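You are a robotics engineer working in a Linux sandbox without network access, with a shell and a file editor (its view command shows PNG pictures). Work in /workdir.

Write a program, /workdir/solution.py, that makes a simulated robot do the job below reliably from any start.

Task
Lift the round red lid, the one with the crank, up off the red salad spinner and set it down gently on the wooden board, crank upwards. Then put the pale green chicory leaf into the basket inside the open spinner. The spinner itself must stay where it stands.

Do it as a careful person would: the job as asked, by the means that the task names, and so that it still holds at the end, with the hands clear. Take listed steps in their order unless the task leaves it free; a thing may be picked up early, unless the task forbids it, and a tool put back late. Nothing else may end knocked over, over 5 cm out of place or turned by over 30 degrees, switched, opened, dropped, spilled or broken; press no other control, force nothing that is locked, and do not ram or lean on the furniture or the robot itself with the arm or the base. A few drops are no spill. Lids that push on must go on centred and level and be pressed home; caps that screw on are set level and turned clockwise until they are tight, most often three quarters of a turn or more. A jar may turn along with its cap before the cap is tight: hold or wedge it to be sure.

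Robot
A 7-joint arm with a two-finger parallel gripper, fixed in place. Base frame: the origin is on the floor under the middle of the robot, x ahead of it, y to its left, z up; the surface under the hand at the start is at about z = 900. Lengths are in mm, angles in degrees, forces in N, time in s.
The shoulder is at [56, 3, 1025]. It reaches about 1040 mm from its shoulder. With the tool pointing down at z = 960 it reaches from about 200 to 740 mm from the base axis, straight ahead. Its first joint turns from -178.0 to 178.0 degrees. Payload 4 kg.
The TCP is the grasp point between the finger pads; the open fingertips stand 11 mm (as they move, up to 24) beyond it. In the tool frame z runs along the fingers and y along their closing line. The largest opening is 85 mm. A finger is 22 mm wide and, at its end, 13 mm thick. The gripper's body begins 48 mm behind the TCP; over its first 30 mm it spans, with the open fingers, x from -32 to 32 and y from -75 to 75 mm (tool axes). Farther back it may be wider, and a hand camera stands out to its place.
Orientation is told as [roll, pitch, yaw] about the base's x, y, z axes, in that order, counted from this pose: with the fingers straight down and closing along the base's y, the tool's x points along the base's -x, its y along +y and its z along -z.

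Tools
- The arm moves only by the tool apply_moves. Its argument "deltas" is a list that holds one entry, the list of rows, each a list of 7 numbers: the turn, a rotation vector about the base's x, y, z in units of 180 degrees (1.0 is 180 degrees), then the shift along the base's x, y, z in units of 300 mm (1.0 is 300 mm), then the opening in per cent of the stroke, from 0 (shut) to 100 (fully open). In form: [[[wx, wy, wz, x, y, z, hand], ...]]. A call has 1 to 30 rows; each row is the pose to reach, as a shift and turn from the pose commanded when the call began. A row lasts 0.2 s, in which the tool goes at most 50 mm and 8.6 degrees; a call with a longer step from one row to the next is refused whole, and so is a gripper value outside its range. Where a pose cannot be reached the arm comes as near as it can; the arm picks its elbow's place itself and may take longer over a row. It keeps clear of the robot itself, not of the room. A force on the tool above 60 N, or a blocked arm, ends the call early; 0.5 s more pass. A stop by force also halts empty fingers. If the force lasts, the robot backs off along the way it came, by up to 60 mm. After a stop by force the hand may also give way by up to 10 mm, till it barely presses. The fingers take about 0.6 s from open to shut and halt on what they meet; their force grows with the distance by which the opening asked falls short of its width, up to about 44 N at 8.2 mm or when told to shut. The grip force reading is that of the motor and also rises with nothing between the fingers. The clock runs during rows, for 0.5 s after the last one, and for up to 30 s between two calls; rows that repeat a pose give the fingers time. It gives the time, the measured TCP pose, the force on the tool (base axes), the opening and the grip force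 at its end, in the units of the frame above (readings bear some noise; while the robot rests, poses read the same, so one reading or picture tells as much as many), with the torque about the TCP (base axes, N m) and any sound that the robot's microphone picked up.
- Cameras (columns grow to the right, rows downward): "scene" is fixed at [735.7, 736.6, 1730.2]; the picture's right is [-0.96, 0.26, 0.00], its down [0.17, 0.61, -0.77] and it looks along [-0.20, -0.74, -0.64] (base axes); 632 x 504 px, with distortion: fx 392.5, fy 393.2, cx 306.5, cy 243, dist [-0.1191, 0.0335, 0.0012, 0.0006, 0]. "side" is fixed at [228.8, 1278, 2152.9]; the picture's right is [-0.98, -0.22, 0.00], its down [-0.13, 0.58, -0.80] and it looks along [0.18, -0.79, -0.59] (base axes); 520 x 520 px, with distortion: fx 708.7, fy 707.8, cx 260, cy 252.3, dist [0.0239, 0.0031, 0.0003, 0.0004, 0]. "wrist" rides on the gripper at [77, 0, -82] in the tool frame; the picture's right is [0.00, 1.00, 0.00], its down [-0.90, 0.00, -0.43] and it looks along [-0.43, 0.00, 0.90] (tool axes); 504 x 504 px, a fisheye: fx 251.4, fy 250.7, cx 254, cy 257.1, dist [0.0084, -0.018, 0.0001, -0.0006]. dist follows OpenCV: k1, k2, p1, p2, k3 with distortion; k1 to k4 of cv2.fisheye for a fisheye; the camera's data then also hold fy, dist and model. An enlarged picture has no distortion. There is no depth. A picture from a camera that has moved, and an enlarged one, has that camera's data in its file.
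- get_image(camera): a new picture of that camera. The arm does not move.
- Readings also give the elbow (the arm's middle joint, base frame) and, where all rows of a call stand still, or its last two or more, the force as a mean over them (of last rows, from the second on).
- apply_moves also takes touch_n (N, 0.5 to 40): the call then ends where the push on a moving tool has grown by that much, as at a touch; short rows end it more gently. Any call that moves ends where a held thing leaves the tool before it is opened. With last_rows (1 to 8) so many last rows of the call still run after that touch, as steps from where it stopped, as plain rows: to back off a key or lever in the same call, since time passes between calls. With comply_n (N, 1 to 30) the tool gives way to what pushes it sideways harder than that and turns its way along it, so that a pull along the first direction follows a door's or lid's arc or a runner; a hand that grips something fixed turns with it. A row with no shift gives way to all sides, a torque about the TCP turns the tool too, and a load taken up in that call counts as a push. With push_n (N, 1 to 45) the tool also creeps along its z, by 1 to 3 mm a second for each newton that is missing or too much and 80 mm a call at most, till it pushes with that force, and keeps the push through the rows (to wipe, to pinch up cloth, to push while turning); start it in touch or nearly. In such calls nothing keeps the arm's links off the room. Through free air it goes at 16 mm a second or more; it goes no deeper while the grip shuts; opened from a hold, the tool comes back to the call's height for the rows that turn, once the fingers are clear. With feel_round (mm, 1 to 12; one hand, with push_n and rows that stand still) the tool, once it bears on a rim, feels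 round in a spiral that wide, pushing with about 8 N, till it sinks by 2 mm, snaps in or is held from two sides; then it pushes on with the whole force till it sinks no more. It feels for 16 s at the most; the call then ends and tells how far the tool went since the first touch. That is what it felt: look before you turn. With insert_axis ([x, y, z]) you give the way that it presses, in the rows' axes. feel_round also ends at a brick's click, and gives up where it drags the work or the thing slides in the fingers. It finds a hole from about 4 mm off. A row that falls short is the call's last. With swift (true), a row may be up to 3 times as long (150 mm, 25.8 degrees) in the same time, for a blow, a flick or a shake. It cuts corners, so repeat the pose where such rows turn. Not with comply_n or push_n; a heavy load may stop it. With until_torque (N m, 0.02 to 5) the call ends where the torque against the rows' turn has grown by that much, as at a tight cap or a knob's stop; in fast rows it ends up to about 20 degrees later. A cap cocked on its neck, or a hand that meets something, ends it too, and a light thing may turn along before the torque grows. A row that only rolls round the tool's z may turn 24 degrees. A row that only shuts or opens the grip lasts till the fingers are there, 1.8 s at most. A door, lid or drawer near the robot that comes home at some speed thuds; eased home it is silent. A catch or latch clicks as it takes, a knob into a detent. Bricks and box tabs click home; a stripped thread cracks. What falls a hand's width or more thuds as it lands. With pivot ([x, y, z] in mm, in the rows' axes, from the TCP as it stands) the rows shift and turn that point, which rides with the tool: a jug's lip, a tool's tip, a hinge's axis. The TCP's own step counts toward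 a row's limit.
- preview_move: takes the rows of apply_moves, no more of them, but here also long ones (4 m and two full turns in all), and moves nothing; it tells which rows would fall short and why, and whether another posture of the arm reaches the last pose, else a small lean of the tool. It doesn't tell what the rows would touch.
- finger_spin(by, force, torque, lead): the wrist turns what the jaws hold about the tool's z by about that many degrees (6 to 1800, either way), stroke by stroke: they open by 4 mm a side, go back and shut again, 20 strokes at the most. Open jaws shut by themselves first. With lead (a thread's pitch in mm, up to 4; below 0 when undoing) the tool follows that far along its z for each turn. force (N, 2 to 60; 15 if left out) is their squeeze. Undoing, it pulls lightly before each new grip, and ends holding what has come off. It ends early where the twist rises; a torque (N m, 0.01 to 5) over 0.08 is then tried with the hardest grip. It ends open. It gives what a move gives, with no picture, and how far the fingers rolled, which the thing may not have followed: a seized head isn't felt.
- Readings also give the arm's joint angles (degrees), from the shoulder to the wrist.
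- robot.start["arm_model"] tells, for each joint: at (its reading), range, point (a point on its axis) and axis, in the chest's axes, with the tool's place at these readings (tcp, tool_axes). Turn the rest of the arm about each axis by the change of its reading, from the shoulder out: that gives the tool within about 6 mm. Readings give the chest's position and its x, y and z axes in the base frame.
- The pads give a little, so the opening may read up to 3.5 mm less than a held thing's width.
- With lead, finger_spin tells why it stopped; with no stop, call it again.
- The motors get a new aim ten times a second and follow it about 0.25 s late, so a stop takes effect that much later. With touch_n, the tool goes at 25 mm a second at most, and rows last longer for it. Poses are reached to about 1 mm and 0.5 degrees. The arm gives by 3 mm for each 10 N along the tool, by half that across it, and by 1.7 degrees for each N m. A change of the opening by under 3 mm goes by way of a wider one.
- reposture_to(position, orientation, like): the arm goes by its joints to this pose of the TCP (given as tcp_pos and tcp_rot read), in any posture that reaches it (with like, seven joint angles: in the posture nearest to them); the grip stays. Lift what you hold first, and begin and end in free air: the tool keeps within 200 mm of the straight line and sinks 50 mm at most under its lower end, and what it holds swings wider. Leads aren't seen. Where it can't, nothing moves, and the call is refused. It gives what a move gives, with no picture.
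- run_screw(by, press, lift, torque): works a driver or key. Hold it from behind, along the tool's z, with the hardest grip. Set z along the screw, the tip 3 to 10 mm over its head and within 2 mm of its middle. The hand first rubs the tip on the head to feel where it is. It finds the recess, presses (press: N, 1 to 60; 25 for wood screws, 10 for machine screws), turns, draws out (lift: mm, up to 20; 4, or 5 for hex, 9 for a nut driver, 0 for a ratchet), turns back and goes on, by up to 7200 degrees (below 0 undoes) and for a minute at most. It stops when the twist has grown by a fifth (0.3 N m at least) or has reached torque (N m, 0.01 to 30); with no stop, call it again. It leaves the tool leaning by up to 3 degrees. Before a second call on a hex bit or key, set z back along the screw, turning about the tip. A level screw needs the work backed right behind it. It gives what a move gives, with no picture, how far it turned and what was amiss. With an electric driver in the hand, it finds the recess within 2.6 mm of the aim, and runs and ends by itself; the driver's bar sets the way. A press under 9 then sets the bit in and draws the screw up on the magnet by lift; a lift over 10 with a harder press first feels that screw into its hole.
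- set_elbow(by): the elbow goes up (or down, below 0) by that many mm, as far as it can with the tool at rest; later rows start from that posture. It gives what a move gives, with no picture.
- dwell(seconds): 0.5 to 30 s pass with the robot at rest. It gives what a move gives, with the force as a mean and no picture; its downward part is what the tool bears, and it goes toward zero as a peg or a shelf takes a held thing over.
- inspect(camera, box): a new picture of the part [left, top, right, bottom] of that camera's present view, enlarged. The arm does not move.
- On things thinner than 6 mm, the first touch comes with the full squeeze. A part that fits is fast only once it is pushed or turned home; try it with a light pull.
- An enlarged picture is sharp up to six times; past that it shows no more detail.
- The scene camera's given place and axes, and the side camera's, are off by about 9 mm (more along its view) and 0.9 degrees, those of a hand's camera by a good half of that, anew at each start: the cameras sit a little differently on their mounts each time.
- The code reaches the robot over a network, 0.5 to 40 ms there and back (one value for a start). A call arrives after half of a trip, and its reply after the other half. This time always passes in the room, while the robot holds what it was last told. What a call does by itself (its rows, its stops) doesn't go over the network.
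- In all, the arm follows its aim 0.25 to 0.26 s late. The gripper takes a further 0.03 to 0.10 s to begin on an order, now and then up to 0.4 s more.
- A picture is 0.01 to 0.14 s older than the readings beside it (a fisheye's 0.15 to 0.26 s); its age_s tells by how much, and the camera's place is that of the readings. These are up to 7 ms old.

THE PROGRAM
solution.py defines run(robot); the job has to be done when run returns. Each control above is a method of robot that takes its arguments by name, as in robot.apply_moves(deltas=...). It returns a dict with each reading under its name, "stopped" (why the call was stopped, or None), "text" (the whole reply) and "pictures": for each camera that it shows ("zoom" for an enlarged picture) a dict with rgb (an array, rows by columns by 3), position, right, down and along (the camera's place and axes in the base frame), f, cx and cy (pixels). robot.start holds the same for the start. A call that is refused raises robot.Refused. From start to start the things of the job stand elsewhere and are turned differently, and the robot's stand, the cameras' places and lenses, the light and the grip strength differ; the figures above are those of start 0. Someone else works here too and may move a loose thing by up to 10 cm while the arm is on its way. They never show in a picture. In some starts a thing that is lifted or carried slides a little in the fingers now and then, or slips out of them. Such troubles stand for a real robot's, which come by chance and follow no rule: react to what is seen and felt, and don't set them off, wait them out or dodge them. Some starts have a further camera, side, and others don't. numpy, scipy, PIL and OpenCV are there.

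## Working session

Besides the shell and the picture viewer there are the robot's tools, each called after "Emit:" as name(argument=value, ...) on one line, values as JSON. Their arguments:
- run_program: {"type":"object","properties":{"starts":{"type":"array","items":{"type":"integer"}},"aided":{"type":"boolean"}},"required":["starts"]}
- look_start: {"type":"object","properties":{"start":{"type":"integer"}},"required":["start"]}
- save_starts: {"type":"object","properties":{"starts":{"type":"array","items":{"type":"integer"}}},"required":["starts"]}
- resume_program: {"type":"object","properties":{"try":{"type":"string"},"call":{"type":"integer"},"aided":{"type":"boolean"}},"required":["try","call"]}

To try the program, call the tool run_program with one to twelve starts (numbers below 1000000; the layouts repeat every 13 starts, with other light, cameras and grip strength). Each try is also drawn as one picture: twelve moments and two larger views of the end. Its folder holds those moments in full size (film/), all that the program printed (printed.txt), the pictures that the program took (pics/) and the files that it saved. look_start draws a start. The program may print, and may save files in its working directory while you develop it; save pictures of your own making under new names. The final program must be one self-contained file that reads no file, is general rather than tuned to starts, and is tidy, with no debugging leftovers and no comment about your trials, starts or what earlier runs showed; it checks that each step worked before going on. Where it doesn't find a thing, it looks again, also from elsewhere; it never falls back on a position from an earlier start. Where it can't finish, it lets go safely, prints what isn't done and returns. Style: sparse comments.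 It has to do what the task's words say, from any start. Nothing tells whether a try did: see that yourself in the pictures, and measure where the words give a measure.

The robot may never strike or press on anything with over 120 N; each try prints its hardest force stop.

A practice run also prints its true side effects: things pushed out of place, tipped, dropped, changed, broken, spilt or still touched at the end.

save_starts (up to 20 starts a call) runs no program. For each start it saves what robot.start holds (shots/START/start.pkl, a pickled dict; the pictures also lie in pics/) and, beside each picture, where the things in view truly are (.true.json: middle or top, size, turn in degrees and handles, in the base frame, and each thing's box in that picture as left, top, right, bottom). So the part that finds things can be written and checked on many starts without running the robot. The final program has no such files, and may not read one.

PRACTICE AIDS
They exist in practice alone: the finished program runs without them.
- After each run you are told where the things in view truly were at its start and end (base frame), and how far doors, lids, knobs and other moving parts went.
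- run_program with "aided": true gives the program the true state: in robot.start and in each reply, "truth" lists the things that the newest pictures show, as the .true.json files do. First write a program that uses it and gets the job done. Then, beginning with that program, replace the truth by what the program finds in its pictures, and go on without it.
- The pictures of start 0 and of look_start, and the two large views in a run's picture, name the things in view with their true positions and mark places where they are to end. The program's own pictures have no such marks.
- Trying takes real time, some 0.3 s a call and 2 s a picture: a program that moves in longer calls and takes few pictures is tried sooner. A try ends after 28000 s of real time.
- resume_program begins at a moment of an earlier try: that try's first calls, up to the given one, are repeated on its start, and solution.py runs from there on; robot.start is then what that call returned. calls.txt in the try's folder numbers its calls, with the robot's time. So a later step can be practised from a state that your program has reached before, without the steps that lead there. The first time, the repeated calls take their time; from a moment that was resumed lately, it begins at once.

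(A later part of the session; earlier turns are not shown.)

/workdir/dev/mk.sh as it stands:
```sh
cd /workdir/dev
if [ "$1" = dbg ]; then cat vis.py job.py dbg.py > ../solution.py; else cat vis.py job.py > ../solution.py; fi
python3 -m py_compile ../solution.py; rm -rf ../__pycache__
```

Emit:
run_program(starts=[20,21,22,23,24,25,26,27,28,29,30,31])

```text
start 20: the program ran to its end; ended at 180 s after 101 calls; force stops 0; side effects: none; picture: runs/030_start20/film.png
truly, at the start (base frame, mm): spinner lid middle [740.0, -264.0, 1183.0], turned -141.0 degrees; board top [632.0, 201.0, 922.0], turned -135.0 degrees; chicory leaf middle [431.0, 63.0, 907.0], turned -135.0 degrees; flat slicer frame middle [343.0, -168.0, 917.0], turned -94.0 degrees; spiral slicer frame middle [499.0, -164.0, 980.0], turned -90.0 degrees; slicer crank middle [494.0, -234.0, 1004.0], turned to 0.0 degrees (shut 0.0, open 360.0); slicer carriage middle [494.0, -235.0, 951.0], slid to 0.0 (shut 0.0, open 95.0); left stacking bar middle [214.0, -319.0, 988.0], turned to -0.0 degrees (shut 0.0, open 175.0); black tamper middle [162.0, -311.0, 1055.0], turned -135.0 degrees; narrow plating ring middle [132.0, -255.0, 929.0], turned -135.0 degrees; shallow pull-out bin middle [444.0, -41.0, 748.0], slid to 0.0 (shut 0.0, open 220.0); wooden board middle [632.0, 201.0, 911.0], turned -135.0 degrees; deep pull-out bin middle [534.0, 48.0, 736.0], slid to 0.0 (shut 0.0, open 220.0); red nozzle case middle [149.0, -357.0, 943.0], turned -135.0 degrees; steel pudding mould middle [81.0, -296.0, 935.0], turned -135.0 degrees; piping nozzle middle [81.0, -296.0, 929.0], turned -135.0 degrees
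truly, at the end (base frame, mm): spinner lid middle [633.0, 220.0, 965.0], turned -104.0 degrees; board top [632.0, 201.0, 922.0], turned -135.0 degrees; chicory leaf middle [733.0, -257.0, 931.0], turned 162.0 degrees; slicer crank middle [494.0, -234.0, 1004.0], turned to 0.0 degrees (shut 0.0, open 360.0); spiral slicer frame middle [499.0, -164.0, 980.0], turned -90.0 degrees; slicer carriage middle [494.0, -235.0, 951.0], slid to 0.0 (shut 0.0, open 95.0)
truly, parts that move: slicer crank turns from 0 (shut) to 360 (open) degrees: 0 at the start, 0 to 0 on the way, 0 at the end; slicer carriage slides from 0 (shut) to 95 (open) mm: 0 at the start, 0 to 0 on the way, 0 at the end; left stacking bar turns from 0 (shut) to 175 (open) degrees: -0 at the start, -0 to -0 on the way, -0 at the end; shallow pull-out bin slides from 0 (shut) to 220 (open) mm: 0 at the start, 0 to 0 on the way, 0 at the end; deep pull-out bin slides from 0 (shut) to 220 (open) mm: 0 at the start, 0 to 0 on the way, 0 at the end; spinner crank turns from 0 (shut) to 360 (open) degrees: -0 at the start, -0.7 to 1.6 on the way, 1 at the end; mill crank turns from 0 (shut) to 360 (open) degrees: -0 at the start, -0.1 to -0 on the way, -0.1 at the end; short tweezers leg turns from 0 (shut) to 6 (open) degrees: -0 at the start, -0 to -0 on the way, -0 at the end
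move_lid: the lid did not come up freely
Done.

start 21: the program ran to its end; ended at 210 s after 104 calls; force stops 0; side effects: none; picture: runs/030_start21/film.png
truly, at the start (base frame, mm): spinner lid middle [705.0, -299.0, 1183.0], turned -141.0 degrees; board top [597.0, 166.0, 922.0], turned -135.0 degrees; chicory leaf middle [395.0, 28.0, 907.0], turned -135.0 degrees; spiral slicer frame middle [463.0, -200.0, 980.0], turned -90.0 degrees; slicer crank middle [458.0, -269.0, 1004.0], turned to 0.0 degrees (shut 0.0, open 360.0); slicer carriage middle [458.0, -271.0, 951.0], slid to 0.0 (shut 0.0, open 95.0); flat slicer frame middle [307.0, -204.0, 917.0], turned -94.0 degrees; handled box grater middle [785.0, -117.0, 1003.0], turned 153.0 degrees; salad spinner middle [706.0, -298.0, 1031.0], turned -135.0 degrees; wooden board middle [597.0, 166.0, 911.0], turned -135.0 degrees; worn spatula middle [830.0, -105.0, 995.0], turned -28.0 degrees; spinner crank middle [799.0, -269.0, 1263.0], turned to -0.0 degrees (shut 0.0, open 360.0); black scoop middle [798.0, -56.0, 980.0], turned -24.0 degrees; shallow pull-out bin middle [409.0, -76.0, 748.0], slid to 0.0 (shut 0.0, open 220.0); deep pull-out bin middle [498.0, 12.0, 736.0], slid to 0.0 (shut 0.0, open 220.0); cream spatula middle [863.0, -115.0, 961.0], turned -26.0 degrees
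truly, at the end (base frame, mm): spinner lid middle [598.0, 184.0, 965.0], turned -114.0 degrees; board top [597.0, 166.0, 922.0], turned -135.0 degrees; chicory leaf middle [711.0, -314.0, 931.0], turned -22.0 degrees; slicer crank middle [458.0, -269.0, 1004.0], turned to 0.0 degrees (shut 0.0, open 360.0); spinner crank middle [667.0, 254.0, 1045.0], turned to 0.7 degrees (shut 0.0, open 360.0); spiral slicer frame middle [463.0, -200.0, 980.0], turned -90.0 degrees
truly, parts that move: slicer crank turns from 0 (shut) to 360 (open) degrees: 0 at the start, 0 to 0 on the way, 0 at the end; slicer carriage slides from 0 (shut) to 95 (open) mm: 0 at the start, 0 to 0 on the way, 0 at the end; spinner crank turns from 0 (shut) to 360 (open) degrees: -0 at the start, -0 to 0.7 on the way, 0.7 at the end; shallow pull-out bin slides from 0 (shut) to 220 (open) mm: 0 at the start, 0 to 0 on the way, 0 at the end; deep pull-out bin slides from 0 (shut) to 220 (open) mm: 0 at the start, 0 to 0 on the way, 0 at the end; mill crank turns from 0 (shut) to 360 (open) degrees: -0 at the start, -0 to -0 on the way, -0 at the end; short tweezers leg turns from 0 (shut) to 6 (open) degrees: -0 at the start, -0 to -0 on the way, -0 at the end; utensil drawer slides from 0 (shut) to 380 (open) mm: 0 at the start, 0 to 0 on the way, 0 at the end
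move_leaf: the fingers have no good hold on the leaf
Done.

start 22: the program ran to its end; ended at 213 s after 100 calls; force stops 0; side effects: none; picture: runs/030_start22/film.png
truly, at the start (base frame, mm): spinner lid middle [740.0, -264.0, 1183.0], turned -141.0 degrees; board top [632.0, 201.0, 922.0], turned -135.0 degrees; chicory leaf middle [431.0, 63.0, 907.0], turned -135.0 degrees; flat slicer frame middle [343.0, -168.0, 917.0], turned -94.0 degrees; spiral slicer frame middle [499.0, -164.0, 980.0], turned -90.0 degrees; slicer crank middle [494.0, -234.0, 1004.0], turned to 0.0 degrees (shut 0.0, open 360.0); slicer carriage middle [494.0, -235.0, 951.0], slid to 0.0 (shut 0.0, open 95.0); left stacking bar middle [214.0, -319.0, 988.0], turned to -0.0 degrees (shut 0.0, open 175.0); black tamper middle [162.0, -311.0, 1055.0], turned -135.0 degrees; narrow plating ring middle [132.0, -255.0, 929.0], turned -135.0 degrees; shallow pull-out bin middle [444.0, -41.0, 748.0], slid to 0.0 (shut 0.0, open 220.0); wooden board middle [632.0, 201.0, 911.0], turned -135.0 degrees; deep pull-out bin middle [534.0, 48.0, 736.0], slid to 0.0 (shut 0.0, open 220.0); red nozzle case middle [149.0, -357.0, 943.0], turned -135.0 degrees; steel pudding mould middle [81.0, -296.0, 935.0], turned -135.0 degrees; piping nozzle middle [81.0, -296.0, 929.0], turned -135.0 degrees
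truly, at the end (base frame, mm): spinner lid middle [633.0, 214.0, 965.0], turned -110.0 degrees; board top [632.0, 201.0, 922.0], turned -135.0 degrees; chicory leaf middle [750.0, -273.0, 931.0], turned -26.0 degrees; slicer crank middle [494.0, -234.0, 1004.0], turned to 0.0 degrees (shut 0.0, open 360.0); spiral slicer frame middle [499.0, -164.0, 980.0], turned -90.0 degrees; slicer carriage middle [494.0, -235.0, 951.0], slid to 0.0 (shut 0.0, open 95.0)
truly, parts that move: slicer crank turns from 0 (shut) to 360 (open) degrees: 0 at the start, 0 to 0 on the way, 0 at the end; slicer carriage slides from 0 (shut) to 95 (open) mm: 0 at the start, 0 to 0 on the way, 0 at the end; left stacking bar turns from 0 (shut) to 175 (open) degrees: -0 at the start, -0 to -0 on the way, -0 at the end; shallow pull-out bin slides from 0 (shut) to 220 (open) mm: 0 at the start, 0 to 0 on the way, 0 at the end; deep pull-out bin slides from 0 (shut) to 220 (open) mm: 0 at the start, 0 to 0 on the way, 0 at the end; spinner crank turns from 0 (shut) to 360 (open) degrees: -0 at the start, -1.2 to 0.1 on the way, -0.9 at the end; mill crank turns from 0 (shut) to 360 (open) degrees: -0 at the start, -0 to -0 on the way, -0 at the end; short tweezers leg turns from 0 (shut) to 6 (open) degrees: -0 at the start, -0 to -0 on the way, -0 at the end
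move_leaf: the fingers have no good hold on the leaf
Done.

start 23: the program ran to its end; ended at 147 s after 75 calls; force stops 0; side effects: none; picture: runs/030_start23/film.png
truly, at the start (base frame, mm): spinner lid middle [705.0, -299.0, 1183.0], turned -141.0 degrees; board top [597.0, 166.0, 922.0], turned -135.0 degrees; chicory leaf middle [395.0, 28.0, 907.0], turned -135.0 degrees; spiral slicer frame middle [463.0, -200.0, 980.0], turned -90.0 degrees; slicer crank middle [458.0, -269.0, 1004.0], turned to 0.0 degrees (shut 0.0, open 360.0); slicer carriage middle [458.0, -271.0, 951.0], slid to 0.0 (shut 0.0, open 95.0); flat slicer frame middle [307.0, -204.0, 917.0], turned -94.0 degrees; handled box grater middle [785.0, -117.0, 1003.0], turned 153.0 degrees; salad spinner middle [706.0, -298.0, 1031.0], turned -135.0 degrees; wooden board middle [597.0, 166.0, 911.0], turned -135.0 degrees; worn spatula middle [830.0, -105.0, 995.0], turned -28.0 degrees; spinner crank middle [799.0, -269.0, 1263.0], turned to -0.0 degrees (shut 0.0, open 360.0); black scoop middle [798.0, -56.0, 980.0], turned -24.0 degrees; shallow pull-out bin middle [409.0, -76.0, 748.0], slid to 0.0 (shut 0.0, open 220.0); deep pull-out bin middle [498.0, 12.0, 736.0], slid to 0.0 (shut 0.0, open 220.0); cream spatula middle [863.0, -115.0, 961.0], turned -26.0 degrees
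truly, at the end (base frame, mm): spinner lid middle [598.0, 180.0, 965.0], turned -109.0 degrees; board top [597.0, 166.0, 922.0], turned -135.0 degrees; chicory leaf middle [710.0, -310.0, 931.0], turned -23.0 degrees; slicer crank middle [458.0, -269.0, 1004.0], turned to 0.0 degrees (shut 0.0, open 360.0); spinner crank middle [661.0, 256.0, 1045.0], turned to 1.2 degrees (shut 0.0, open 360.0); spiral slicer frame middle [463.0, -200.0, 980.0], turned -90.0 degrees
truly, parts that move: slicer crank turns from 0 (shut) to 360 (open) degrees: 0 at the start, 0 to 0 on the way, 0 at the end; slicer carriage slides from 0 (shut) to 95 (open) mm: 0 at the start, 0 to 0 on the way, 0 at the end; spinner crank turns from 0 (shut) to 360 (open) degrees: -0 at the start, -0.2 to 1.3 on the way, 1.2 at the end; shallow pull-out bin slides from 0 (shut) to 220 (open) mm: 0 at the start, 0 to 0 on the way, 0 at the end; deep pull-out bin slides from 0 (shut) to 220 (open) mm: 0 at the start, 0 to 0 on the way, 0 at the end; mill crank turns from 0 (shut) to 360 (open) degrees: -0 at the start, -0 to -0 on the way, -0 at the end; utensil drawer slides from 0 (shut) to 380 (open) mm: 0 at the start, 0 to 0 on the way, 0 at the end; long tweezers leg turns from 0 (shut) to 6 (open) degrees: -0 at the start, -0 to -0 on the way, -0 at the end
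Done.

start 24: the program ran to its end; ended at 143 s after 70 calls; force stops 0; side effects: none; picture: runs/030_start24/film.png
truly, at the start (base frame, mm): spinner lid middle [740.0, -264.0, 1183.0], turned -141.0 degrees; board top [632.0, 201.0, 922.0], turned -135.0 degrees; chicory leaf middle [431.0, 63.0, 907.0], turned -135.0 degrees; flat slicer frame middle [343.0, -168.0, 917.0], turned -94.0 degrees; spiral slicer frame middle [499.0, -164.0, 980.0], turned -90.0 degrees; slicer crank middle [494.0, -234.0, 1004.0], turned to 0.0 degrees (shut 0.0, open 360.0); slicer carriage middle [494.0, -235.0, 951.0], slid to 0.0 (shut 0.0, open 95.0); left stacking bar middle [214.0, -319.0, 988.0], turned to -0.0 degrees (shut 0.0, open 175.0); black tamper middle [162.0, -311.0, 1055.0], turned -135.0 degrees; narrow plating ring middle [132.0, -255.0, 929.0], turned -135.0 degrees; shallow pull-out bin middle [444.0, -41.0, 748.0], slid to 0.0 (shut 0.0, open 220.0); wooden board middle [632.0, 201.0, 911.0], turned -135.0 degrees; deep pull-out bin middle [534.0, 48.0, 736.0], slid to 0.0 (shut 0.0, open 220.0); red nozzle case middle [149.0, -357.0, 943.0], turned -135.0 degrees; steel pudding mould middle [81.0, -296.0, 935.0], turned -135.0 degrees; piping nozzle middle [81.0, -296.0, 929.0], turned -135.0 degrees
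truly, at the end (base frame, mm): spinner lid middle [630.0, 223.0, 965.0], turned -110.0 degrees; board top [632.0, 201.0, 922.0], turned -135.0 degrees; chicory leaf middle [724.0, -270.0, 931.0], turned 165.0 degrees; slicer crank middle [494.0, -234.0, 1004.0], turned to 0.0 degrees (shut 0.0, open 360.0); spiral slicer frame middle [499.0, -164.0, 980.0], turned -90.0 degrees; slicer carriage middle [494.0, -235.0, 951.0], slid to 0.0 (shut 0.0, open 95.0)
truly, parts that move: slicer crank turns from 0 (shut) to 360 (open) degrees: 0 at the start, 0 to 0 on the way, 0 at the end; slicer carriage slides from 0 (shut) to 95 (open) mm: 0 at the start, 0 to 0 on the way, 0 at the end; left stacking bar turns from 0 (shut) to 175 (open) degrees: -0 at the start, -0 to -0 on the way, -0 at the end; shallow pull-out bin slides from 0 (shut) to 220 (open) mm: 0 at the start, 0 to 0 on the way, 0 at the end; deep pull-out bin slides from 0 (shut) to 220 (open) mm: 0 at the start, 0 to 0 on the way, 0 at the end; spinner crank turns from 0 (shut) to 360 (open) degrees: -0 at the start, -2 to -0 on the way, -1.6 at the end; mill crank turns from 0 (shut) to 360 (open) degrees: -0 at the start, -0 to -0 on the way, -0 at the end; short tweezers leg turns from 0 (shut) to 6 (open) degrees: -0 at the start, -0 to -0 on the way, -0 at the end
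Done.

start 25: the program ran to its end; ended at 196 s after 105 calls; force stops 0; side effects: none; picture: runs/030_start25/film.png
truly, at the start (base frame, mm): spinner lid middle [740.0, -264.0, 1183.0], turned -141.0 degrees; board top [632.0, 201.0, 922.0], turned -135.0 degrees; chicory leaf middle [431.0, 63.0, 907.0], turned -135.0 degrees; flat slicer frame middle [343.0, -168.0, 917.0], turned -94.0 degrees; spiral slicer frame middle [499.0, -164.0, 980.0], turned -90.0 degrees; slicer crank middle [494.0, -234.0, 1004.0], turned to 0.0 degrees (shut 0.0, open 360.0); slicer carriage middle [494.0, -235.0, 951.0], slid to 0.0 (shut 0.0, open 95.0); left stacking bar middle [214.0, -319.0, 988.0], turned to -0.0 degrees (shut 0.0, open 175.0); black tamper middle [162.0, -311.0, 1055.0], turned -135.0 degrees; narrow plating ring middle [132.0, -255.0, 929.0], turned -135.0 degrees; shallow pull-out bin middle [444.0, -41.0, 748.0], slid to 0.0 (shut 0.0, open 220.0); wooden board middle [632.0, 201.0, 911.0], turned -135.0 degrees; red nozzle case middle [149.0, -357.0, 943.0], turned -135.0 degrees; steel pudding mould middle [81.0, -296.0, 935.0], turned -135.0 degrees; piping nozzle middle [81.0, -296.0, 929.0], turned -135.0 degrees
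truly, at the end (base frame, mm): spinner lid middle [636.0, 219.0, 965.0], turned -105.0 degrees; board top [632.0, 201.0, 922.0], turned -135.0 degrees; chicory leaf middle [719.0, -270.0, 931.0], turned 165.0 degrees; slicer crank middle [494.0, -234.0, 1004.0], turned to 0.0 degrees (shut 0.0, open 360.0); spiral slicer frame middle [499.0, -164.0, 980.0], turned -90.0 degrees; slicer carriage middle [494.0, -235.0, 951.0], slid to 0.0 (shut 0.0, open 95.0)
truly, parts that move: slicer crank turns from 0 (shut) to 360 (open) degrees: 0 at the start, 0 to 0 on the way, 0 at the end; slicer carriage slides from 0 (shut) to 95 (open) mm: 0 at the start, 0 to 0 on the way, 0 at the end; left stacking bar turns from 0 (shut) to 175 (open) degrees: -0 at the start, -0 to -0 on the way, -0 at the end; shallow pull-out bin slides from 0 (shut) to 220 (open) mm: 0 at the start, 0 to 0 on the way, 0 at the end; spinner crank turns from 0 (shut) to 360 (open) degrees: -0 at the start, -0.8 to 0.6 on the way, 0.6 at the end; mill crank turns from 0 (shut) to 360 (open) degrees: -0 at the start, -0 to -0 on the way, -0 at the end; short tweezers leg turns from 0 (shut) to 6 (open) degrees: -0 at the start, -0 to -0 on the way, -0 at the end; utensil drawer slides from 0 (shut) to 380 (open) mm: 0 at the start, 0 to 0 on the way, 0 at the end
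move_lid: the lid did not come up freely
move_lid: the thing slipped out of the fingers
Done.

start 26: the program ran to its end; ended at 150 s after 70 calls; force stops 0; side effects: none; picture: runs/030_start26/film.png
truly, at the start (base frame, mm): spinner lid middle [776.0, -299.0, 1183.0], turned -141.0 degrees; board top [668.0, 166.0, 922.0], turned -135.0 degrees; chicory leaf middle [466.0, 28.0, 907.0], turned -135.0 degrees; flat slicer frame middle [378.0, -204.0, 917.0], turned -94.0 degrees; spiral slicer frame middle [534.0, -200.0, 980.0], turned -90.0 degrees; slicer crank middle [529.0, -269.0, 1004.0], turned to 0.0 degrees (shut 0.0, open 360.0); slicer carriage middle [529.0, -271.0, 951.0], slid to 0.0 (shut 0.0, open 95.0); left stacking bar middle [249.0, -354.0, 988.0], turned to -0.0 degrees (shut 0.0, open 175.0); black tamper middle [198.0, -346.0, 1055.0], turned -135.0 degrees; narrow plating ring middle [167.0, -290.0, 929.0], turned -135.0 degrees; shallow pull-out bin middle [480.0, -76.0, 748.0], slid to 0.0 (shut 0.0, open 220.0); wooden board middle [668.0, 166.0, 911.0], turned -135.0 degrees; steel pudding mould middle [116.0, -331.0, 935.0], turned -135.0 degrees; piping nozzle middle [116.0, -331.0, 929.0], turned -135.0 degrees; red nozzle case middle [184.0, -393.0, 943.0], turned -135.0 degrees; deep pull-out bin middle [569.0, 12.0, 736.0], slid to 0.0 (shut 0.0, open 220.0)
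truly, at the end (base frame, mm): spinner lid middle [671.0, 188.0, 965.0], turned -115.0 degrees; board top [668.0, 166.0, 922.0], turned -135.0 degrees; chicory leaf middle [783.0, -308.0, 931.0], turned -24.0 degrees; slicer crank middle [529.0, -269.0, 1004.0], turned to 0.0 degrees (shut 0.0, open 360.0); spiral slicer frame middle [534.0, -200.0, 980.0], turned -90.0 degrees
truly, parts that move: slicer crank turns from 0 (shut) to 360 (open) degrees: 0 at the start, 0 to 0 on the way, 0 at the end; slicer carriage slides from 0 (shut) to 95 (open) mm: 0 at the start, 0 to 0 on the way, 0 at the end; left stacking bar turns from 0 (shut) to 175 (open) degrees: -0 at the start, -0 to -0 on the way, -0 at the end; shallow pull-out bin slides from 0 (shut) to 220 (open) mm: 0 at the start, 0 to 0 on the way, 0 at the end; deep pull-out bin slides from 0 (shut) to 220 (open) mm: 0 at the start, 0 to 0 on the way, 0 at the end; spinner crank turns from 0 (shut) to 360 (open) degrees: -0 at the start, -1.5 to -0 on the way, -0.6 at the end; mill crank turns from 0 (shut) to 360 (open) degrees: -0 at the start, -0 to -0 on the way, -0 at the end; short tweezers leg turns from 0 (shut) to 6 (open) degrees: -0 at the start, -0 to -0 on the way, -0 at the end
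Done.

start 27: the program ran to its end; ended at 145 s after 70 calls; force stops 0; side effects: none; picture: runs/030_start27/film.png
truly, at the start (base frame, mm): spinner lid middle [705.0, -299.0, 1183.0], turned -141.0 degrees; board top [597.0, 166.0, 922.0], turned -135.0 degrees; chicory leaf middle [395.0, 28.0, 907.0], turned -135.0 degrees; spiral slicer frame middle [463.0, -200.0, 980.0], turned -90.0 degrees; slicer crank middle [458.0, -269.0, 1004.0], turned to 0.0 degrees (shut 0.0, open 360.0); slicer carriage middle [458.0, -271.0, 951.0], slid to 0.0 (shut 0.0, open 95.0); flat slicer frame middle [307.0, -204.0, 917.0], turned -94.0 degrees; handled box grater middle [785.0, -117.0, 1003.0], turned 153.0 degrees; salad spinner middle [706.0, -298.0, 1031.0], turned -135.0 degrees; wooden board middle [597.0, 166.0, 911.0], turned -135.0 degrees; worn spatula middle [830.0, -105.0, 995.0], turned -28.0 degrees; spinner crank middle [799.0, -269.0, 1263.0], turned to -0.0 degrees (shut 0.0, open 360.0); black scoop middle [798.0, -56.0, 980.0], turned -24.0 degrees; shallow pull-out bin middle [409.0, -76.0, 748.0], slid to 0.0 (shut 0.0, open 220.0); deep pull-out bin middle [498.0, 12.0, 736.0], slid to 0.0 (shut 0.0, open 220.0); cream spatula middle [863.0, -115.0, 961.0], turned -26.0 degrees
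truly, at the end (base frame, mm): spinner lid middle [595.0, 182.0, 965.0], turned -110.0 degrees; board top [597.0, 166.0, 922.0], turned -135.0 degrees; chicory leaf middle [682.0, -299.0, 931.0], turned 153.0 degrees; slicer crank middle [458.0, -269.0, 1004.0], turned to 0.0 degrees (shut 0.0, open 360.0); spinner crank middle [658.0, 258.0, 1045.0], turned to 1.8 degrees (shut 0.0, open 360.0); spiral slicer frame middle [463.0, -200.0, 980.0], turned -90.0 degrees
truly, parts that move: slicer crank turns from 0 (shut) to 360 (open) degrees: 0 at the start, 0 to 0 on the way, 0 at the end; slicer carriage slides from 0 (shut) to 95 (open) mm: 0 at the start, 0 to 0 on the way, 0 at the end; spinner crank turns from 0 (shut) to 360 (open) degrees: -0 at the start, -0.2 to 1.8 on the way, 1.8 at the end; shallow pull-out bin slides from 0 (shut) to 220 (open) mm: 0 at the start, 0 to 0 on the way, 0 at the end; deep pull-out bin slides from 0 (shut) to 220 (open) mm: 0 at the start, 0 to 0 on the way, 0 at the end; mill crank turns from 0 (shut) to 360 (open) degrees: -0 at the start, -0 to -0 on the way, -0 at the end; short tweezers leg turns from 0 (shut) to 6 (open) degrees: -0 at the start, -0 to -0 on the way, -0 at the end; utensil drawer slides from 0 (shut) to 380 (open) mm: 0 at the start, 0 to 0 on the way, 0 at the end
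Done.

start 28: the program ran to its end; ended at 216 s after 102 calls; force stops 0; side effects: none; picture: runs/030_start28/film.png
truly, at the start (base frame, mm): spinner lid middle [740.0, -264.0, 1183.0], turned -141.0 degrees; board top [632.0, 201.0, 922.0], turned -135.0 degrees; chicory leaf middle [431.0, 63.0, 907.0], turned -135.0 degrees; flat slicer frame middle [343.0, -168.0, 917.0], turned -94.0 degrees; spiral slicer frame middle [499.0, -164.0, 980.0], turned -90.0 degrees; slicer crank middle [494.0, -234.0, 1004.0], turned to 0.0 degrees (shut 0.0, open 360.0); slicer carriage middle [494.0, -235.0, 951.0], slid to 0.0 (shut 0.0, open 95.0); left stacking bar middle [214.0, -319.0, 988.0], turned to -0.0 degrees (shut 0.0, open 175.0); black tamper middle [162.0, -311.0, 1055.0], turned -135.0 degrees; narrow plating ring middle [132.0, -255.0, 929.0], turned -135.0 degrees; shallow pull-out bin middle [444.0, -41.0, 748.0], slid to 0.0 (shut 0.0, open 220.0); wooden board middle [632.0, 201.0, 911.0], turned -135.0 degrees; deep pull-out bin middle [534.0, 48.0, 736.0], slid to 0.0 (shut 0.0, open 220.0); red nozzle case middle [149.0, -357.0, 943.0], turned -135.0 degrees; steel pudding mould middle [81.0, -296.0, 935.0], turned -135.0 degrees; piping nozzle middle [81.0, -296.0, 929.0], turned -135.0 degrees
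truly, at the end (base frame, mm): spinner lid middle [634.0, 221.0, 965.0], turned -111.0 degrees; board top [633.0, 201.0, 922.0], turned -135.0 degrees; chicory leaf middle [752.0, -271.0, 931.0], turned -26.0 degrees; slicer crank middle [494.0, -234.0, 1004.0], turned to 0.0 degrees (shut 0.0, open 360.0); spiral slicer frame middle [499.0, -164.0, 980.0], turned -90.0 degrees; slicer carriage middle [494.0, -235.0, 951.0], slid to 0.0 (shut 0.0, open 95.0)
truly, parts that move: slicer crank turns from 0 (shut) to 360 (open) degrees: 0 at the start, 0 to 0 on the way, 0 at the end; slicer carriage slides from 0 (shut) to 95 (open) mm: 0 at the start, 0 to 0 on the way, 0 at the end; left stacking bar turns from 0 (shut) to 175 (open) degrees: -0 at the start, -0 to -0 on the way, -0 at the end; shallow pull-out bin slides from 0 (shut) to 220 (open) mm: 0 at the start, 0 to 0 on the way, 0 at the end; deep pull-out bin slides from 0 (shut) to 220 (open) mm: 0 at the start, 0 to 0 on the way, 0 at the end; spinner crank turns from 0 (shut) to 360 (open) degrees: -0 at the start, -0.5 to 0.1 on the way, -0.4 at the end; mill crank turns from 0 (shut) to 360 (open) degrees: -0 at the start, -0 to -0 on the way, -0 at the end; short tweezers leg turns from 0 (shut) to 6 (open) degrees: -0 at the start, -0 to -0 on the way, -0 at the end
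move_leaf: the fingers have no good hold on the leaf
Done.

start 29: the program ran to its end; ended at 193 s after 103 calls; force stops 0; side effects: none; picture: runs/030_start29/film.png
truly, at the start (base frame, mm): spinner lid middle [776.0, -299.0, 1183.0], turned -141.0 degrees; board top [668.0, 166.0, 922.0], turned -135.0 degrees; chicory leaf middle [466.0, 28.0, 907.0], turned -135.0 degrees; flat slicer frame middle [378.0, -204.0, 917.0], turned -94.0 degrees; spiral slicer frame middle [534.0, -200.0, 980.0], turned -90.0 degrees; slicer crank middle [529.0, -269.0, 1004.0], turned to 0.0 degrees (shut 0.0, open 360.0); slicer carriage middle [529.0, -271.0, 951.0], slid to 0.0 (shut 0.0, open 95.0); left stacking bar middle [249.0, -354.0, 988.0], turned to -0.0 degrees (shut 0.0, open 175.0); black tamper middle [198.0, -346.0, 1055.0], turned -135.0 degrees; narrow plating ring middle [167.0, -290.0, 929.0], turned -135.0 degrees; shallow pull-out bin middle [480.0, -76.0, 748.0], slid to 0.0 (shut 0.0, open 220.0); wooden board middle [668.0, 166.0, 911.0], turned -135.0 degrees; steel pudding mould middle [116.0, -331.0, 935.0], turned -135.0 degrees; piping nozzle middle [116.0, -331.0, 929.0], turned -135.0 degrees; red nozzle case middle [184.0, -393.0, 943.0], turned -135.0 degrees; deep pull-out bin middle [569.0, 12.0, 736.0], slid to 0.0 (shut 0.0, open 220.0)
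truly, at the end (base frame, mm): spinner lid middle [667.0, 185.0, 965.0], turned -107.0 degrees; board top [668.0, 166.0, 922.0], turned -135.0 degrees; chicory leaf middle [755.0, -304.0, 931.0], turned 169.0 degrees; slicer crank middle [529.0, -269.0, 1004.0], turned to 0.0 degrees (shut 0.0, open 360.0); spiral slicer frame middle [534.0, -200.0, 980.0], turned -90.0 degrees
truly, parts that move: slicer crank turns from 0 (shut) to 360 (open) degrees: 0 at the start, 0 to 0 on the way, 0 at the end; slicer carriage slides from 0 (shut) to 95 (open) mm: 0 at the start, 0 to 0 on the way, 0 at the end; left stacking bar turns from 0 (shut) to 175 (open) degrees: -0 at the start, -0 to -0 on the way, -0 at the end; shallow pull-out bin slides from 0 (shut) to 220 (open) mm: 0 at the start, 0 to 0 on the way, 0 at the end; deep pull-out bin slides from 0 (shut) to 220 (open) mm: 0 at the start, 0 to 0 on the way, 0 at the end; spinner crank turns from 0 (shut) to 360 (open) degrees: -0 at the start, -0.6 to 0.9 on the way, -0.6 at the end; mill crank turns from 0 (shut) to 360 (open) degrees: -0 at the start, -0 to -0 on the way, -0 at the end; short tweezers leg turns from 0 (shut) to 6 (open) degrees: -0 at the start, -0 to -0 on the way, -0 at the end
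move_lid: the lid did not come up freely
move_lid: the thing slipped out of the fingers
Done.

start 30: the program ran to its end; ended at 139 s after 70 calls; force stops 0; side effects: none; picture: runs/030_start30/film.png
truly, at the start (base frame, mm): spinner lid middle [705.0, -299.0, 1183.0], turned -141.0 degrees; board top [597.0, 166.0, 922.0], turned -135.0 degrees; chicory leaf middle [395.0, 28.0, 907.0], turned -135.0 degrees; spiral slicer frame middle [463.0, -200.0, 980.0], turned -90.0 degrees; slicer crank middle [458.0, -269.0, 1004.0], turned to 0.0 degrees (shut 0.0, open 360.0); slicer carriage middle [458.0, -271.0, 951.0], slid to 0.0 (shut 0.0, open 95.0); flat slicer frame middle [307.0, -204.0, 917.0], turned -94.0 degrees; handled box grater middle [785.0, -117.0, 1003.0], turned 153.0 degrees; salad spinner middle [706.0, -298.0, 1031.0], turned -135.0 degrees; wooden board middle [597.0, 166.0, 911.0], turned -135.0 degrees; worn spatula middle [830.0, -105.0, 995.0], turned -28.0 degrees; spinner crank middle [799.0, -269.0, 1263.0], turned to -0.0 degrees (shut 0.0, open 360.0); black scoop middle [798.0, -56.0, 980.0], turned -24.0 degrees; shallow pull-out bin middle [409.0, -76.0, 748.0], slid to 0.0 (shut 0.0, open 220.0); deep pull-out bin middle [498.0, 12.0, 736.0], slid to 0.0 (shut 0.0, open 220.0); cream spatula middle [863.0, -115.0, 961.0], turned -26.0 degrees
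truly, at the end (base frame, mm): spinner lid middle [599.0, 185.0, 965.0], turned -114.0 degrees; board top [597.0, 166.0, 922.0], turned -135.0 degrees; chicory leaf middle [683.0, -301.0, 931.0], turned 153.0 degrees; slicer crank middle [458.0, -269.0, 1004.0], turned to 0.0 degrees (shut 0.0, open 360.0); spinner crank middle [667.0, 256.0, 1045.0], turned to 1.7 degrees (shut 0.0, open 360.0); spiral slicer frame middle [463.0, -200.0, 980.0], turned -90.0 degrees
truly, parts that move: slicer crank turns from 0 (shut) to 360 (open) degrees: 0 at the start, 0 to 0 on the way, 0 at the end; slicer carriage slides from 0 (shut) to 95 (open) mm: 0 at the start, 0 to 0 on the way, 0 at the end; spinner crank turns from 0 (shut) to 360 (open) degrees: -0 at the start, -0 to 1.7 on the way, 1.7 at the end; shallow pull-out bin slides from 0 (shut) to 220 (open) mm: 0 at the start, 0 to 0 on the way, 0 at the end; deep pull-out bin slides from 0 (shut) to 220 (open) mm: 0 at the start, 0 to 0 on the way, 0 at the end; mill crank turns from 0 (shut) to 360 (open) degrees: -0 at the start, -0 to -0 on the way, -0 at the end; short tweezers leg turns from 0 (shut) to 6 (open) degrees: -0 at the start, -0 to -0 on the way, -0 at the end; utensil drawer slides from 0 (shut) to 380 (open) mm: 0 at the start, 0 to 0 on the way, 0 at the end
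Done.

start 31: the program ran to its end; ended at 137 s after 70 calls; force stops 0; side effects: none; picture: runs/030_start31/film.png
truly, at the start (base frame, mm): spinner lid middle [740.0, -264.0, 1183.0], turned -141.0 degrees; board top [632.0, 201.0, 922.0], turned -135.0 degrees; chicory leaf middle [431.0, 63.0, 907.0], turned -135.0 degrees; flat slicer frame middle [343.0, -168.0, 917.0], turned -94.0 degrees; spiral slicer frame middle [499.0, -164.0, 980.0], turned -90.0 degrees; slicer crank middle [494.0, -234.0, 1004.0], turned to 0.0 degrees (shut 0.0, open 360.0); slicer carriage middle [494.0, -235.0, 951.0], slid to 0.0 (shut 0.0, open 95.0); left stacking bar middle [214.0, -319.0, 988.0], turned to -0.0 degrees (shut 0.0, open 175.0); black tamper middle [162.0, -311.0, 1055.0], turned -135.0 degrees; narrow plating ring middle [132.0, -255.0, 929.0], turned -135.0 degrees; shallow pull-out bin middle [444.0, -41.0, 748.0], slid to 0.0 (shut 0.0, open 220.0); wooden board middle [632.0, 201.0, 911.0], turned -135.0 degrees; deep pull-out bin middle [534.0, 48.0, 736.0], slid to 0.0 (shut 0.0, open 220.0); red nozzle case middle [149.0, -357.0, 943.0], turned -135.0 degrees; steel pudding mould middle [81.0, -296.0, 935.0], turned -135.0 degrees; piping nozzle middle [81.0, -296.0, 929.0], turned -135.0 degrees
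truly, at the end (base frame, mm): spinner lid middle [634.0, 218.0, 965.0], turned -112.0 degrees; board top [632.0, 201.0, 922.0], turned -135.0 degrees; chicory leaf middle [729.0, -249.0, 931.0], turned 165.0 degrees; slicer crank middle [494.0, -234.0, 1004.0], turned to 0.0 degrees (shut 0.0, open 360.0); spiral slicer frame middle [499.0, -164.0, 980.0], turned -90.0 degrees; slicer carriage middle [494.0, -235.0, 951.0], slid to 0.0 (shut 0.0, open 95.0)
truly, parts that move: slicer crank turns from 0 (shut) to 360 (open) degrees: 0 at the start, 0 to 0 on the way, 0 at the end; slicer carriage slides from 0 (shut) to 95 (open) mm: 0 at the start, 0 to 0 on the way, 0 at the end; left stacking bar turns from 0 (shut) to 175 (open) degrees: -0 at the start, -0 to -0 on the way, -0 at the end; shallow pull-out bin slides from 0 (shut) to 220 (open) mm: 0 at the start, 0 to 0 on the way, 0 at the end; deep pull-out bin slides from 0 (shut) to 220 (open) mm: 0 at the start, 0 to 0 on the way, 0 at the end; spinner crank turns from 0 (shut) to 360 (open) degrees: -0 at the start, -0 to 1.1 on the way, 1.1 at the end; mill crank turns from 0 (shut) to 360 (open) degrees: -0 at the start, -0 to -0 on the way, -0 at the end; utensil drawer slides from 0 (shut) to 380 (open) mm: 0 at the start, 0 to 0 on the way, 0 at the end
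Done.
```

```bash
cd /workdir; sh dev/mk.sh dbg; head -c 1500 runs/030_start20/calls.txt | tail -c 700
```

```text
.9 s apply_moves
40 72.9 s get_image
41 75.5 s apply_moves
42 76.6 s apply_moves
43 77.7 s apply_moves
44 78.8 s apply_moves
45 80.0 s apply_moves
46 81.1 s apply_moves
47 82.2 s apply_moves
48 83.3 s apply_moves
49 84.4 s apply_moves
50 85.5 s apply_moves
51 86.7 s apply_moves
52 87.8 s apply_moves
53 88.9 s apply_moves
54 90.0 s apply_moves
55 91.1 s apply_moves
56 92.3 s apply_moves
57 93.5 s apply_moves
58 95.3 s apply_moves
59 96.8 s apply_moves
60 98.7 s apply_moves
61 101.8 s apply_moves
62 103.3 s apply_moves
63 105.9 s reposture_to
64 107.0 s apply_moves
65 107.0 s get_image
66 107.4 s get_image
67 108.9 s reposture_to
68 110.0 s apply_moves
69 110.0 s get_image
70 116.2 s apply_mov
```

Emit:
run_program(starts=[20,25,29,28], aided=true)

```text
start 20: the program ran to its end; ended at 200 s after 106 calls; force stops 0; side effects: none; picture: runs/031_start20/film.png
truly, at the start (base frame, mm): spinner lid middle [740.0, -264.0, 1183.0], turned -141.0 degrees; board top [632.0, 201.0, 922.0], turned -135.0 degrees; chicory leaf middle [431.0, 63.0, 907.0], turned -135.0 degrees; flat slicer frame middle [343.0, -168.0, 917.0], turned -94.0 degrees; spiral slicer frame middle [499.0, -164.0, 980.0], turned -90.0 degrees; slicer crank middle [494.0, -234.0, 1004.0], turned to 0.0 degrees (shut 0.0, open 360.0); slicer carriage middle [494.0, -235.0, 951.0], slid to 0.0 (shut 0.0, open 95.0); left stacking bar middle [214.0, -319.0, 988.0], turned to -0.0 degrees (shut 0.0, open 175.0); black tamper middle [162.0, -311.0, 1055.0], turned -135.0 degrees; narrow plating ring middle [132.0, -255.0, 929.0], turned -135.0 degrees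; shallow pull-out bin middle [444.0, -41.0, 748.0], slid to 0.0 (shut 0.0, open 220.0); wooden board middle [632.0, 201.0, 911.0], turned -135.0 degrees; deep pull-out bin middle [534.0, 48.0, 736.0], slid to 0.0 (shut 0.0, open 220.0); red nozzle case middle [149.0, -357.0, 943.0], turned -135.0 degrees; steel pudding mould middle [81.0, -296.0, 935.0], turned -135.0 degrees; piping nozzle middle [81.0, -296.0, 929.0], turned -135.0 degrees
truly, at the end (base frame, mm): spinner lid middle [632.0, 218.0, 965.0], turned -110.0 degrees; board top [632.0, 201.0, 922.0], turned -135.0 degrees; chicory leaf middle [729.0, -251.0, 931.0], turned 164.0 degrees; slicer crank middle [494.0, -234.0, 1004.0], turned to 0.0 degrees (shut 0.0, open 360.0); spiral slicer frame middle [499.0, -164.0, 980.0], turned -90.0 degrees; slicer carriage middle [494.0, -235.0, 951.0], slid to 0.0 (shut 0.0, open 95.0)
truly, parts that move: slicer crank turns from 0 (shut) to 360 (open) degrees: 0 at the start, 0 to 0 on the way, 0 at the end; slicer carriage slides from 0 (shut) to 95 (open) mm: 0 at the start, 0 to 0 on the way, 0 at the end; left stacking bar turns from 0 (shut) to 175 (open) degrees: -0 at the start, -0 to -0 on the way, -0 at the end; shallow pull-out bin slides from 0 (shut) to 220 (open) mm: 0 at the start, 0 to 0 on the way, 0 at the end; deep pull-out bin slides from 0 (shut) to 220 (open) mm: 0 at the start, 0 to 0 on the way, 0 at the end; spinner crank turns from 0 (shut) to 360 (open) degrees: -0 at the start, -0.5 to 0.9 on the way, 0.1 at the end; mill crank turns from 0 (shut) to 360 (open) degrees: -0 at the start, -0.1 to -0 on the way, -0.1 at the end; short tweezers leg turns from 0 (shut) to 6 (open) degrees: -0 at the start, -0 to -0 on the way, -0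 at the end
move_lid: the thing slipped out of the fingers
move_lid: stopped in row 12: the arm was blocked (upper arm on something outside); the commanded pose is now the measured one
Done.

start 25: the program ran to its end; ended at 139 s after 70 calls; force stops 0; side effects: none; picture: runs/031_start25/film.png
truly, at the start (base frame, mm): spinner lid middle [740.0, -264.0, 1183.0], turned -141.0 degrees; board top [632.0, 201.0, 922.0], turned -135.0 degrees; chicory leaf middle [431.0, 63.0, 907.0], turned -135.0 degrees; flat slicer frame middle [343.0, -168.0, 917.0], turned -94.0 degrees; spiral slicer frame middle [499.0, -164.0, 980.0], turned -90.0 degrees; slicer crank middle [494.0, -234.0, 1004.0], turned to 0.0 degrees (shut 0.0, open 360.0); slicer carriage middle [494.0, -235.0, 951.0], slid to 0.0 (shut 0.0, open 95.0); left stacking bar middle [214.0, -319.0, 988.0], turned to -0.0 degrees (shut 0.0, open 175.0); black tamper middle [162.0, -311.0, 1055.0], turned -135.0 degrees; narrow plating ring middle [132.0, -255.0, 929.0], turned -135.0 degrees; shallow pull-out bin middle [444.0, -41.0, 748.0], slid to 0.0 (shut 0.0, open 220.0); wooden board middle [632.0, 201.0, 911.0], turned -135.0 degrees; red nozzle case middle [149.0, -357.0, 943.0], turned -135.0 degrees; steel pudding mould middle [81.0, -296.0, 935.0], turned -135.0 degrees; piping nozzle middle [81.0, -296.0, 929.0], turned -135.0 degrees
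truly, at the end (base frame, mm): spinner lid middle [634.0, 218.0, 965.0], turned -105.0 degrees; board top [632.0, 201.0, 922.0], turned -135.0 degrees; chicory leaf middle [726.0, -270.0, 931.0], turned 164.0 degrees; slicer crank middle [494.0, -234.0, 1004.0], turned to 0.0 degrees (shut 0.0, open 360.0); spiral slicer frame middle [499.0, -164.0, 980.0], turned -90.0 degrees; slicer carriage middle [494.0, -235.0, 951.0], slid to 0.0 (shut 0.0, open 95.0)
truly, parts that move: slicer crank turns from 0 (shut) to 360 (open) degrees: 0 at the start, 0 to 0 on the way, 0 at the end; slicer carriage slides from 0 (shut) to 95 (open) mm: 0 at the start, 0 to 0 on the way, 0 at the end; left stacking bar turns from 0 (shut) to 175 (open) degrees: -0 at the start, -0 to -0 on the way, -0 at the end; shallow pull-out bin slides from 0 (shut) to 220 (open) mm: 0 at the start, 0 to 0 on the way, 0 at the end; spinner crank turns from 0 (shut) to 360 (open) degrees: -0 at the start, -0.8 to 1.3 on the way, 1.3 at the end; mill crank turns from 0 (shut) to 360 (open) degrees: -0 at the start, -0 to -0 on the way, -0 at the end; short tweezers leg turns from 0 (shut) to 6 (open) degrees: -0 at the start, -0 to -0 on the way, -0 at the end; utensil drawer slides from 0 (shut) to 380 (open) mm: 0 at the start, 0 to 0 on the way, 0 at the end
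Done.

start 29: the program ran to its end; ended at 141 s after 71 calls; force stops 0; side effects: none; picture: runs/031_start29/film.png
truly, at the start (base frame, mm): spinner lid middle [776.0, -299.0, 1183.0], turned -141.0 degrees; board top [668.0, 166.0, 922.0], turned -135.0 degrees; chicory leaf middle [466.0, 28.0, 907.0], turned -135.0 degrees; flat slicer frame middle [378.0, -204.0, 917.0], turned -94.0 degrees; spiral slicer frame middle [534.0, -200.0, 980.0], turned -90.0 degrees; slicer crank middle [529.0, -269.0, 1004.0], turned to 0.0 degrees (shut 0.0, open 360.0); slicer carriage middle [529.0, -271.0, 951.0], slid to 0.0 (shut 0.0, open 95.0); left stacking bar middle [249.0, -354.0, 988.0], turned to -0.0 degrees (shut 0.0, open 175.0); black tamper middle [198.0, -346.0, 1055.0], turned -135.0 degrees; narrow plating ring middle [167.0, -290.0, 929.0], turned -135.0 degrees; shallow pull-out bin middle [480.0, -76.0, 748.0], slid to 0.0 (shut 0.0, open 220.0); wooden board middle [668.0, 166.0, 911.0], turned -135.0 degrees; steel pudding mould middle [116.0, -331.0, 935.0], turned -135.0 degrees; piping nozzle middle [116.0, -331.0, 929.0], turned -135.0 degrees; red nozzle case middle [184.0, -393.0, 943.0], turned -135.0 degrees; deep pull-out bin middle [569.0, 12.0, 736.0], slid to 0.0 (shut 0.0, open 220.0)
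truly, at the end (base frame, mm): spinner lid middle [668.0, 185.0, 965.0], turned -107.0 degrees; board top [668.0, 166.0, 922.0], turned -135.0 degrees; chicory leaf middle [761.0, -302.0, 931.0], turned 160.0 degrees; slicer crank middle [529.0, -269.0, 1004.0], turned to 0.0 degrees (shut 0.0, open 360.0); spiral slicer frame middle [534.0, -200.0, 980.0], turned -90.0 degrees
truly, parts that move: slicer crank turns from 0 (shut) to 360 (open) degrees: 0 at the start, 0 to 0 on the way, 0 at the end; slicer carriage slides from 0 (shut) to 95 (open) mm: 0 at the start, 0 to 0 on the way, 0 at the end; left stacking bar turns from 0 (shut) to 175 (open) degrees: -0 at the start, -0 to -0 on the way, -0 at the end; shallow pull-out bin slides from 0 (shut) to 220 (open) mm: 0 at the start, 0 to 0 on the way, 0 at the end; deep pull-out bin slides from 0 (shut) to 220 (open) mm: 0 at the start, 0 to 0 on the way, 0 at the end; spinner crank turns from 0 (shut) to 360 (open) degrees: -0 at the start, -0.1 to 1.3 on the way, 1.1 at the end; mill crank turns from 0 (shut) to 360 (open) degrees: -0 at the start, -0 to -0 on the way, -0 at the end; short tweezers leg turns from 0 (shut) to 6 (open) degrees: -0 at the start, -0 to -0 on the way, -0 at the end
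Done.

start 28: the program ran to its end; ended at 144 s after 70 calls; force stops 0; side effects: none; picture: runs/031_start28/film.png
truly, at the start (base frame, mm): spinner lid middle [740.0, -264.0, 1183.0], turned -141.0 degrees; board top [632.0, 201.0, 922.0], turned -135.0 degrees; chicory leaf middle [431.0, 63.0, 907.0], turned -135.0 degrees; flat slicer frame middle [343.0, -168.0, 917.0], turned -94.0 degrees; spiral slicer frame middle [499.0, -164.0, 980.0], turned -90.0 degrees; slicer crank middle [494.0, -234.0, 1004.0], turned to 0.0 degrees (shut 0.0, open 360.0); slicer carriage middle [494.0, -235.0, 951.0], slid to 0.0 (shut 0.0, open 95.0); left stacking bar middle [214.0, -319.0, 988.0], turned to -0.0 degrees (shut 0.0, open 175.0); black tamper middle [162.0, -311.0, 1055.0], turned -135.0 degrees; narrow plating ring middle [132.0, -255.0, 929.0], turned -135.0 degrees; shallow pull-out bin middle [444.0, -41.0, 748.0], slid to 0.0 (shut 0.0, open 220.0); wooden board middle [632.0, 201.0, 911.0], turned -135.0 degrees; deep pull-out bin middle [534.0, 48.0, 736.0], slid to 0.0 (shut 0.0, open 220.0); red nozzle case middle [149.0, -357.0, 943.0], turned -135.0 degrees; steel pudding mould middle [81.0, -296.0, 935.0], turned -135.0 degrees; piping nozzle middle [81.0, -296.0, 929.0], turned -135.0 degrees
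truly, at the end (base frame, mm): spinner lid middle [634.0, 221.0, 965.0], turned -111.0 degrees; board top [633.0, 201.0, 922.0], turned -135.0 degrees; chicory leaf middle [748.0, -270.0, 931.0], turned -26.0 degrees; slicer crank middle [494.0, -234.0, 1004.0], turned to 0.0 degrees (shut 0.0, open 360.0); spiral slicer frame middle [499.0, -164.0, 980.0], turned -90.0 degrees; slicer carriage middle [494.0, -235.0, 951.0], slid to 0.0 (shut 0.0, open 95.0)
truly, parts that move: slicer crank turns from 0 (shut) to 360 (open) degrees: 0 at the start, 0 to 0 on the way, 0 at the end; slicer carriage slides from 0 (shut) to 95 (open) mm: 0 at the start, 0 to 0 on the way, 0 at the end; left stacking bar turns from 0 (shut) to 175 (open) degrees: -0 at the start, -0 to -0 on the way, -0 at the end; shallow pull-out bin slides from 0 (shut) to 220 (open) mm: 0 at the start, 0 to 0 on the way, 0 at the end; deep pull-out bin slides from 0 (shut) to 220 (open) mm: 0 at the start, 0 to 0 on the way, 0 at the end; spinner crank turns from 0 (shut) to 360 (open) degrees: -0 at the start, -0.8 to 0.3 on the way, -0.8 at the end; mill crank turns from 0 (shut) to 360 (open) degrees: -0 at the start, -0 to -0 on the way, -0 at the end; short tweezers leg turns from 0 (shut) to 6 (open) degrees: -0 at the start, -0 to -0 on the way, -0 at the end
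Done.
```

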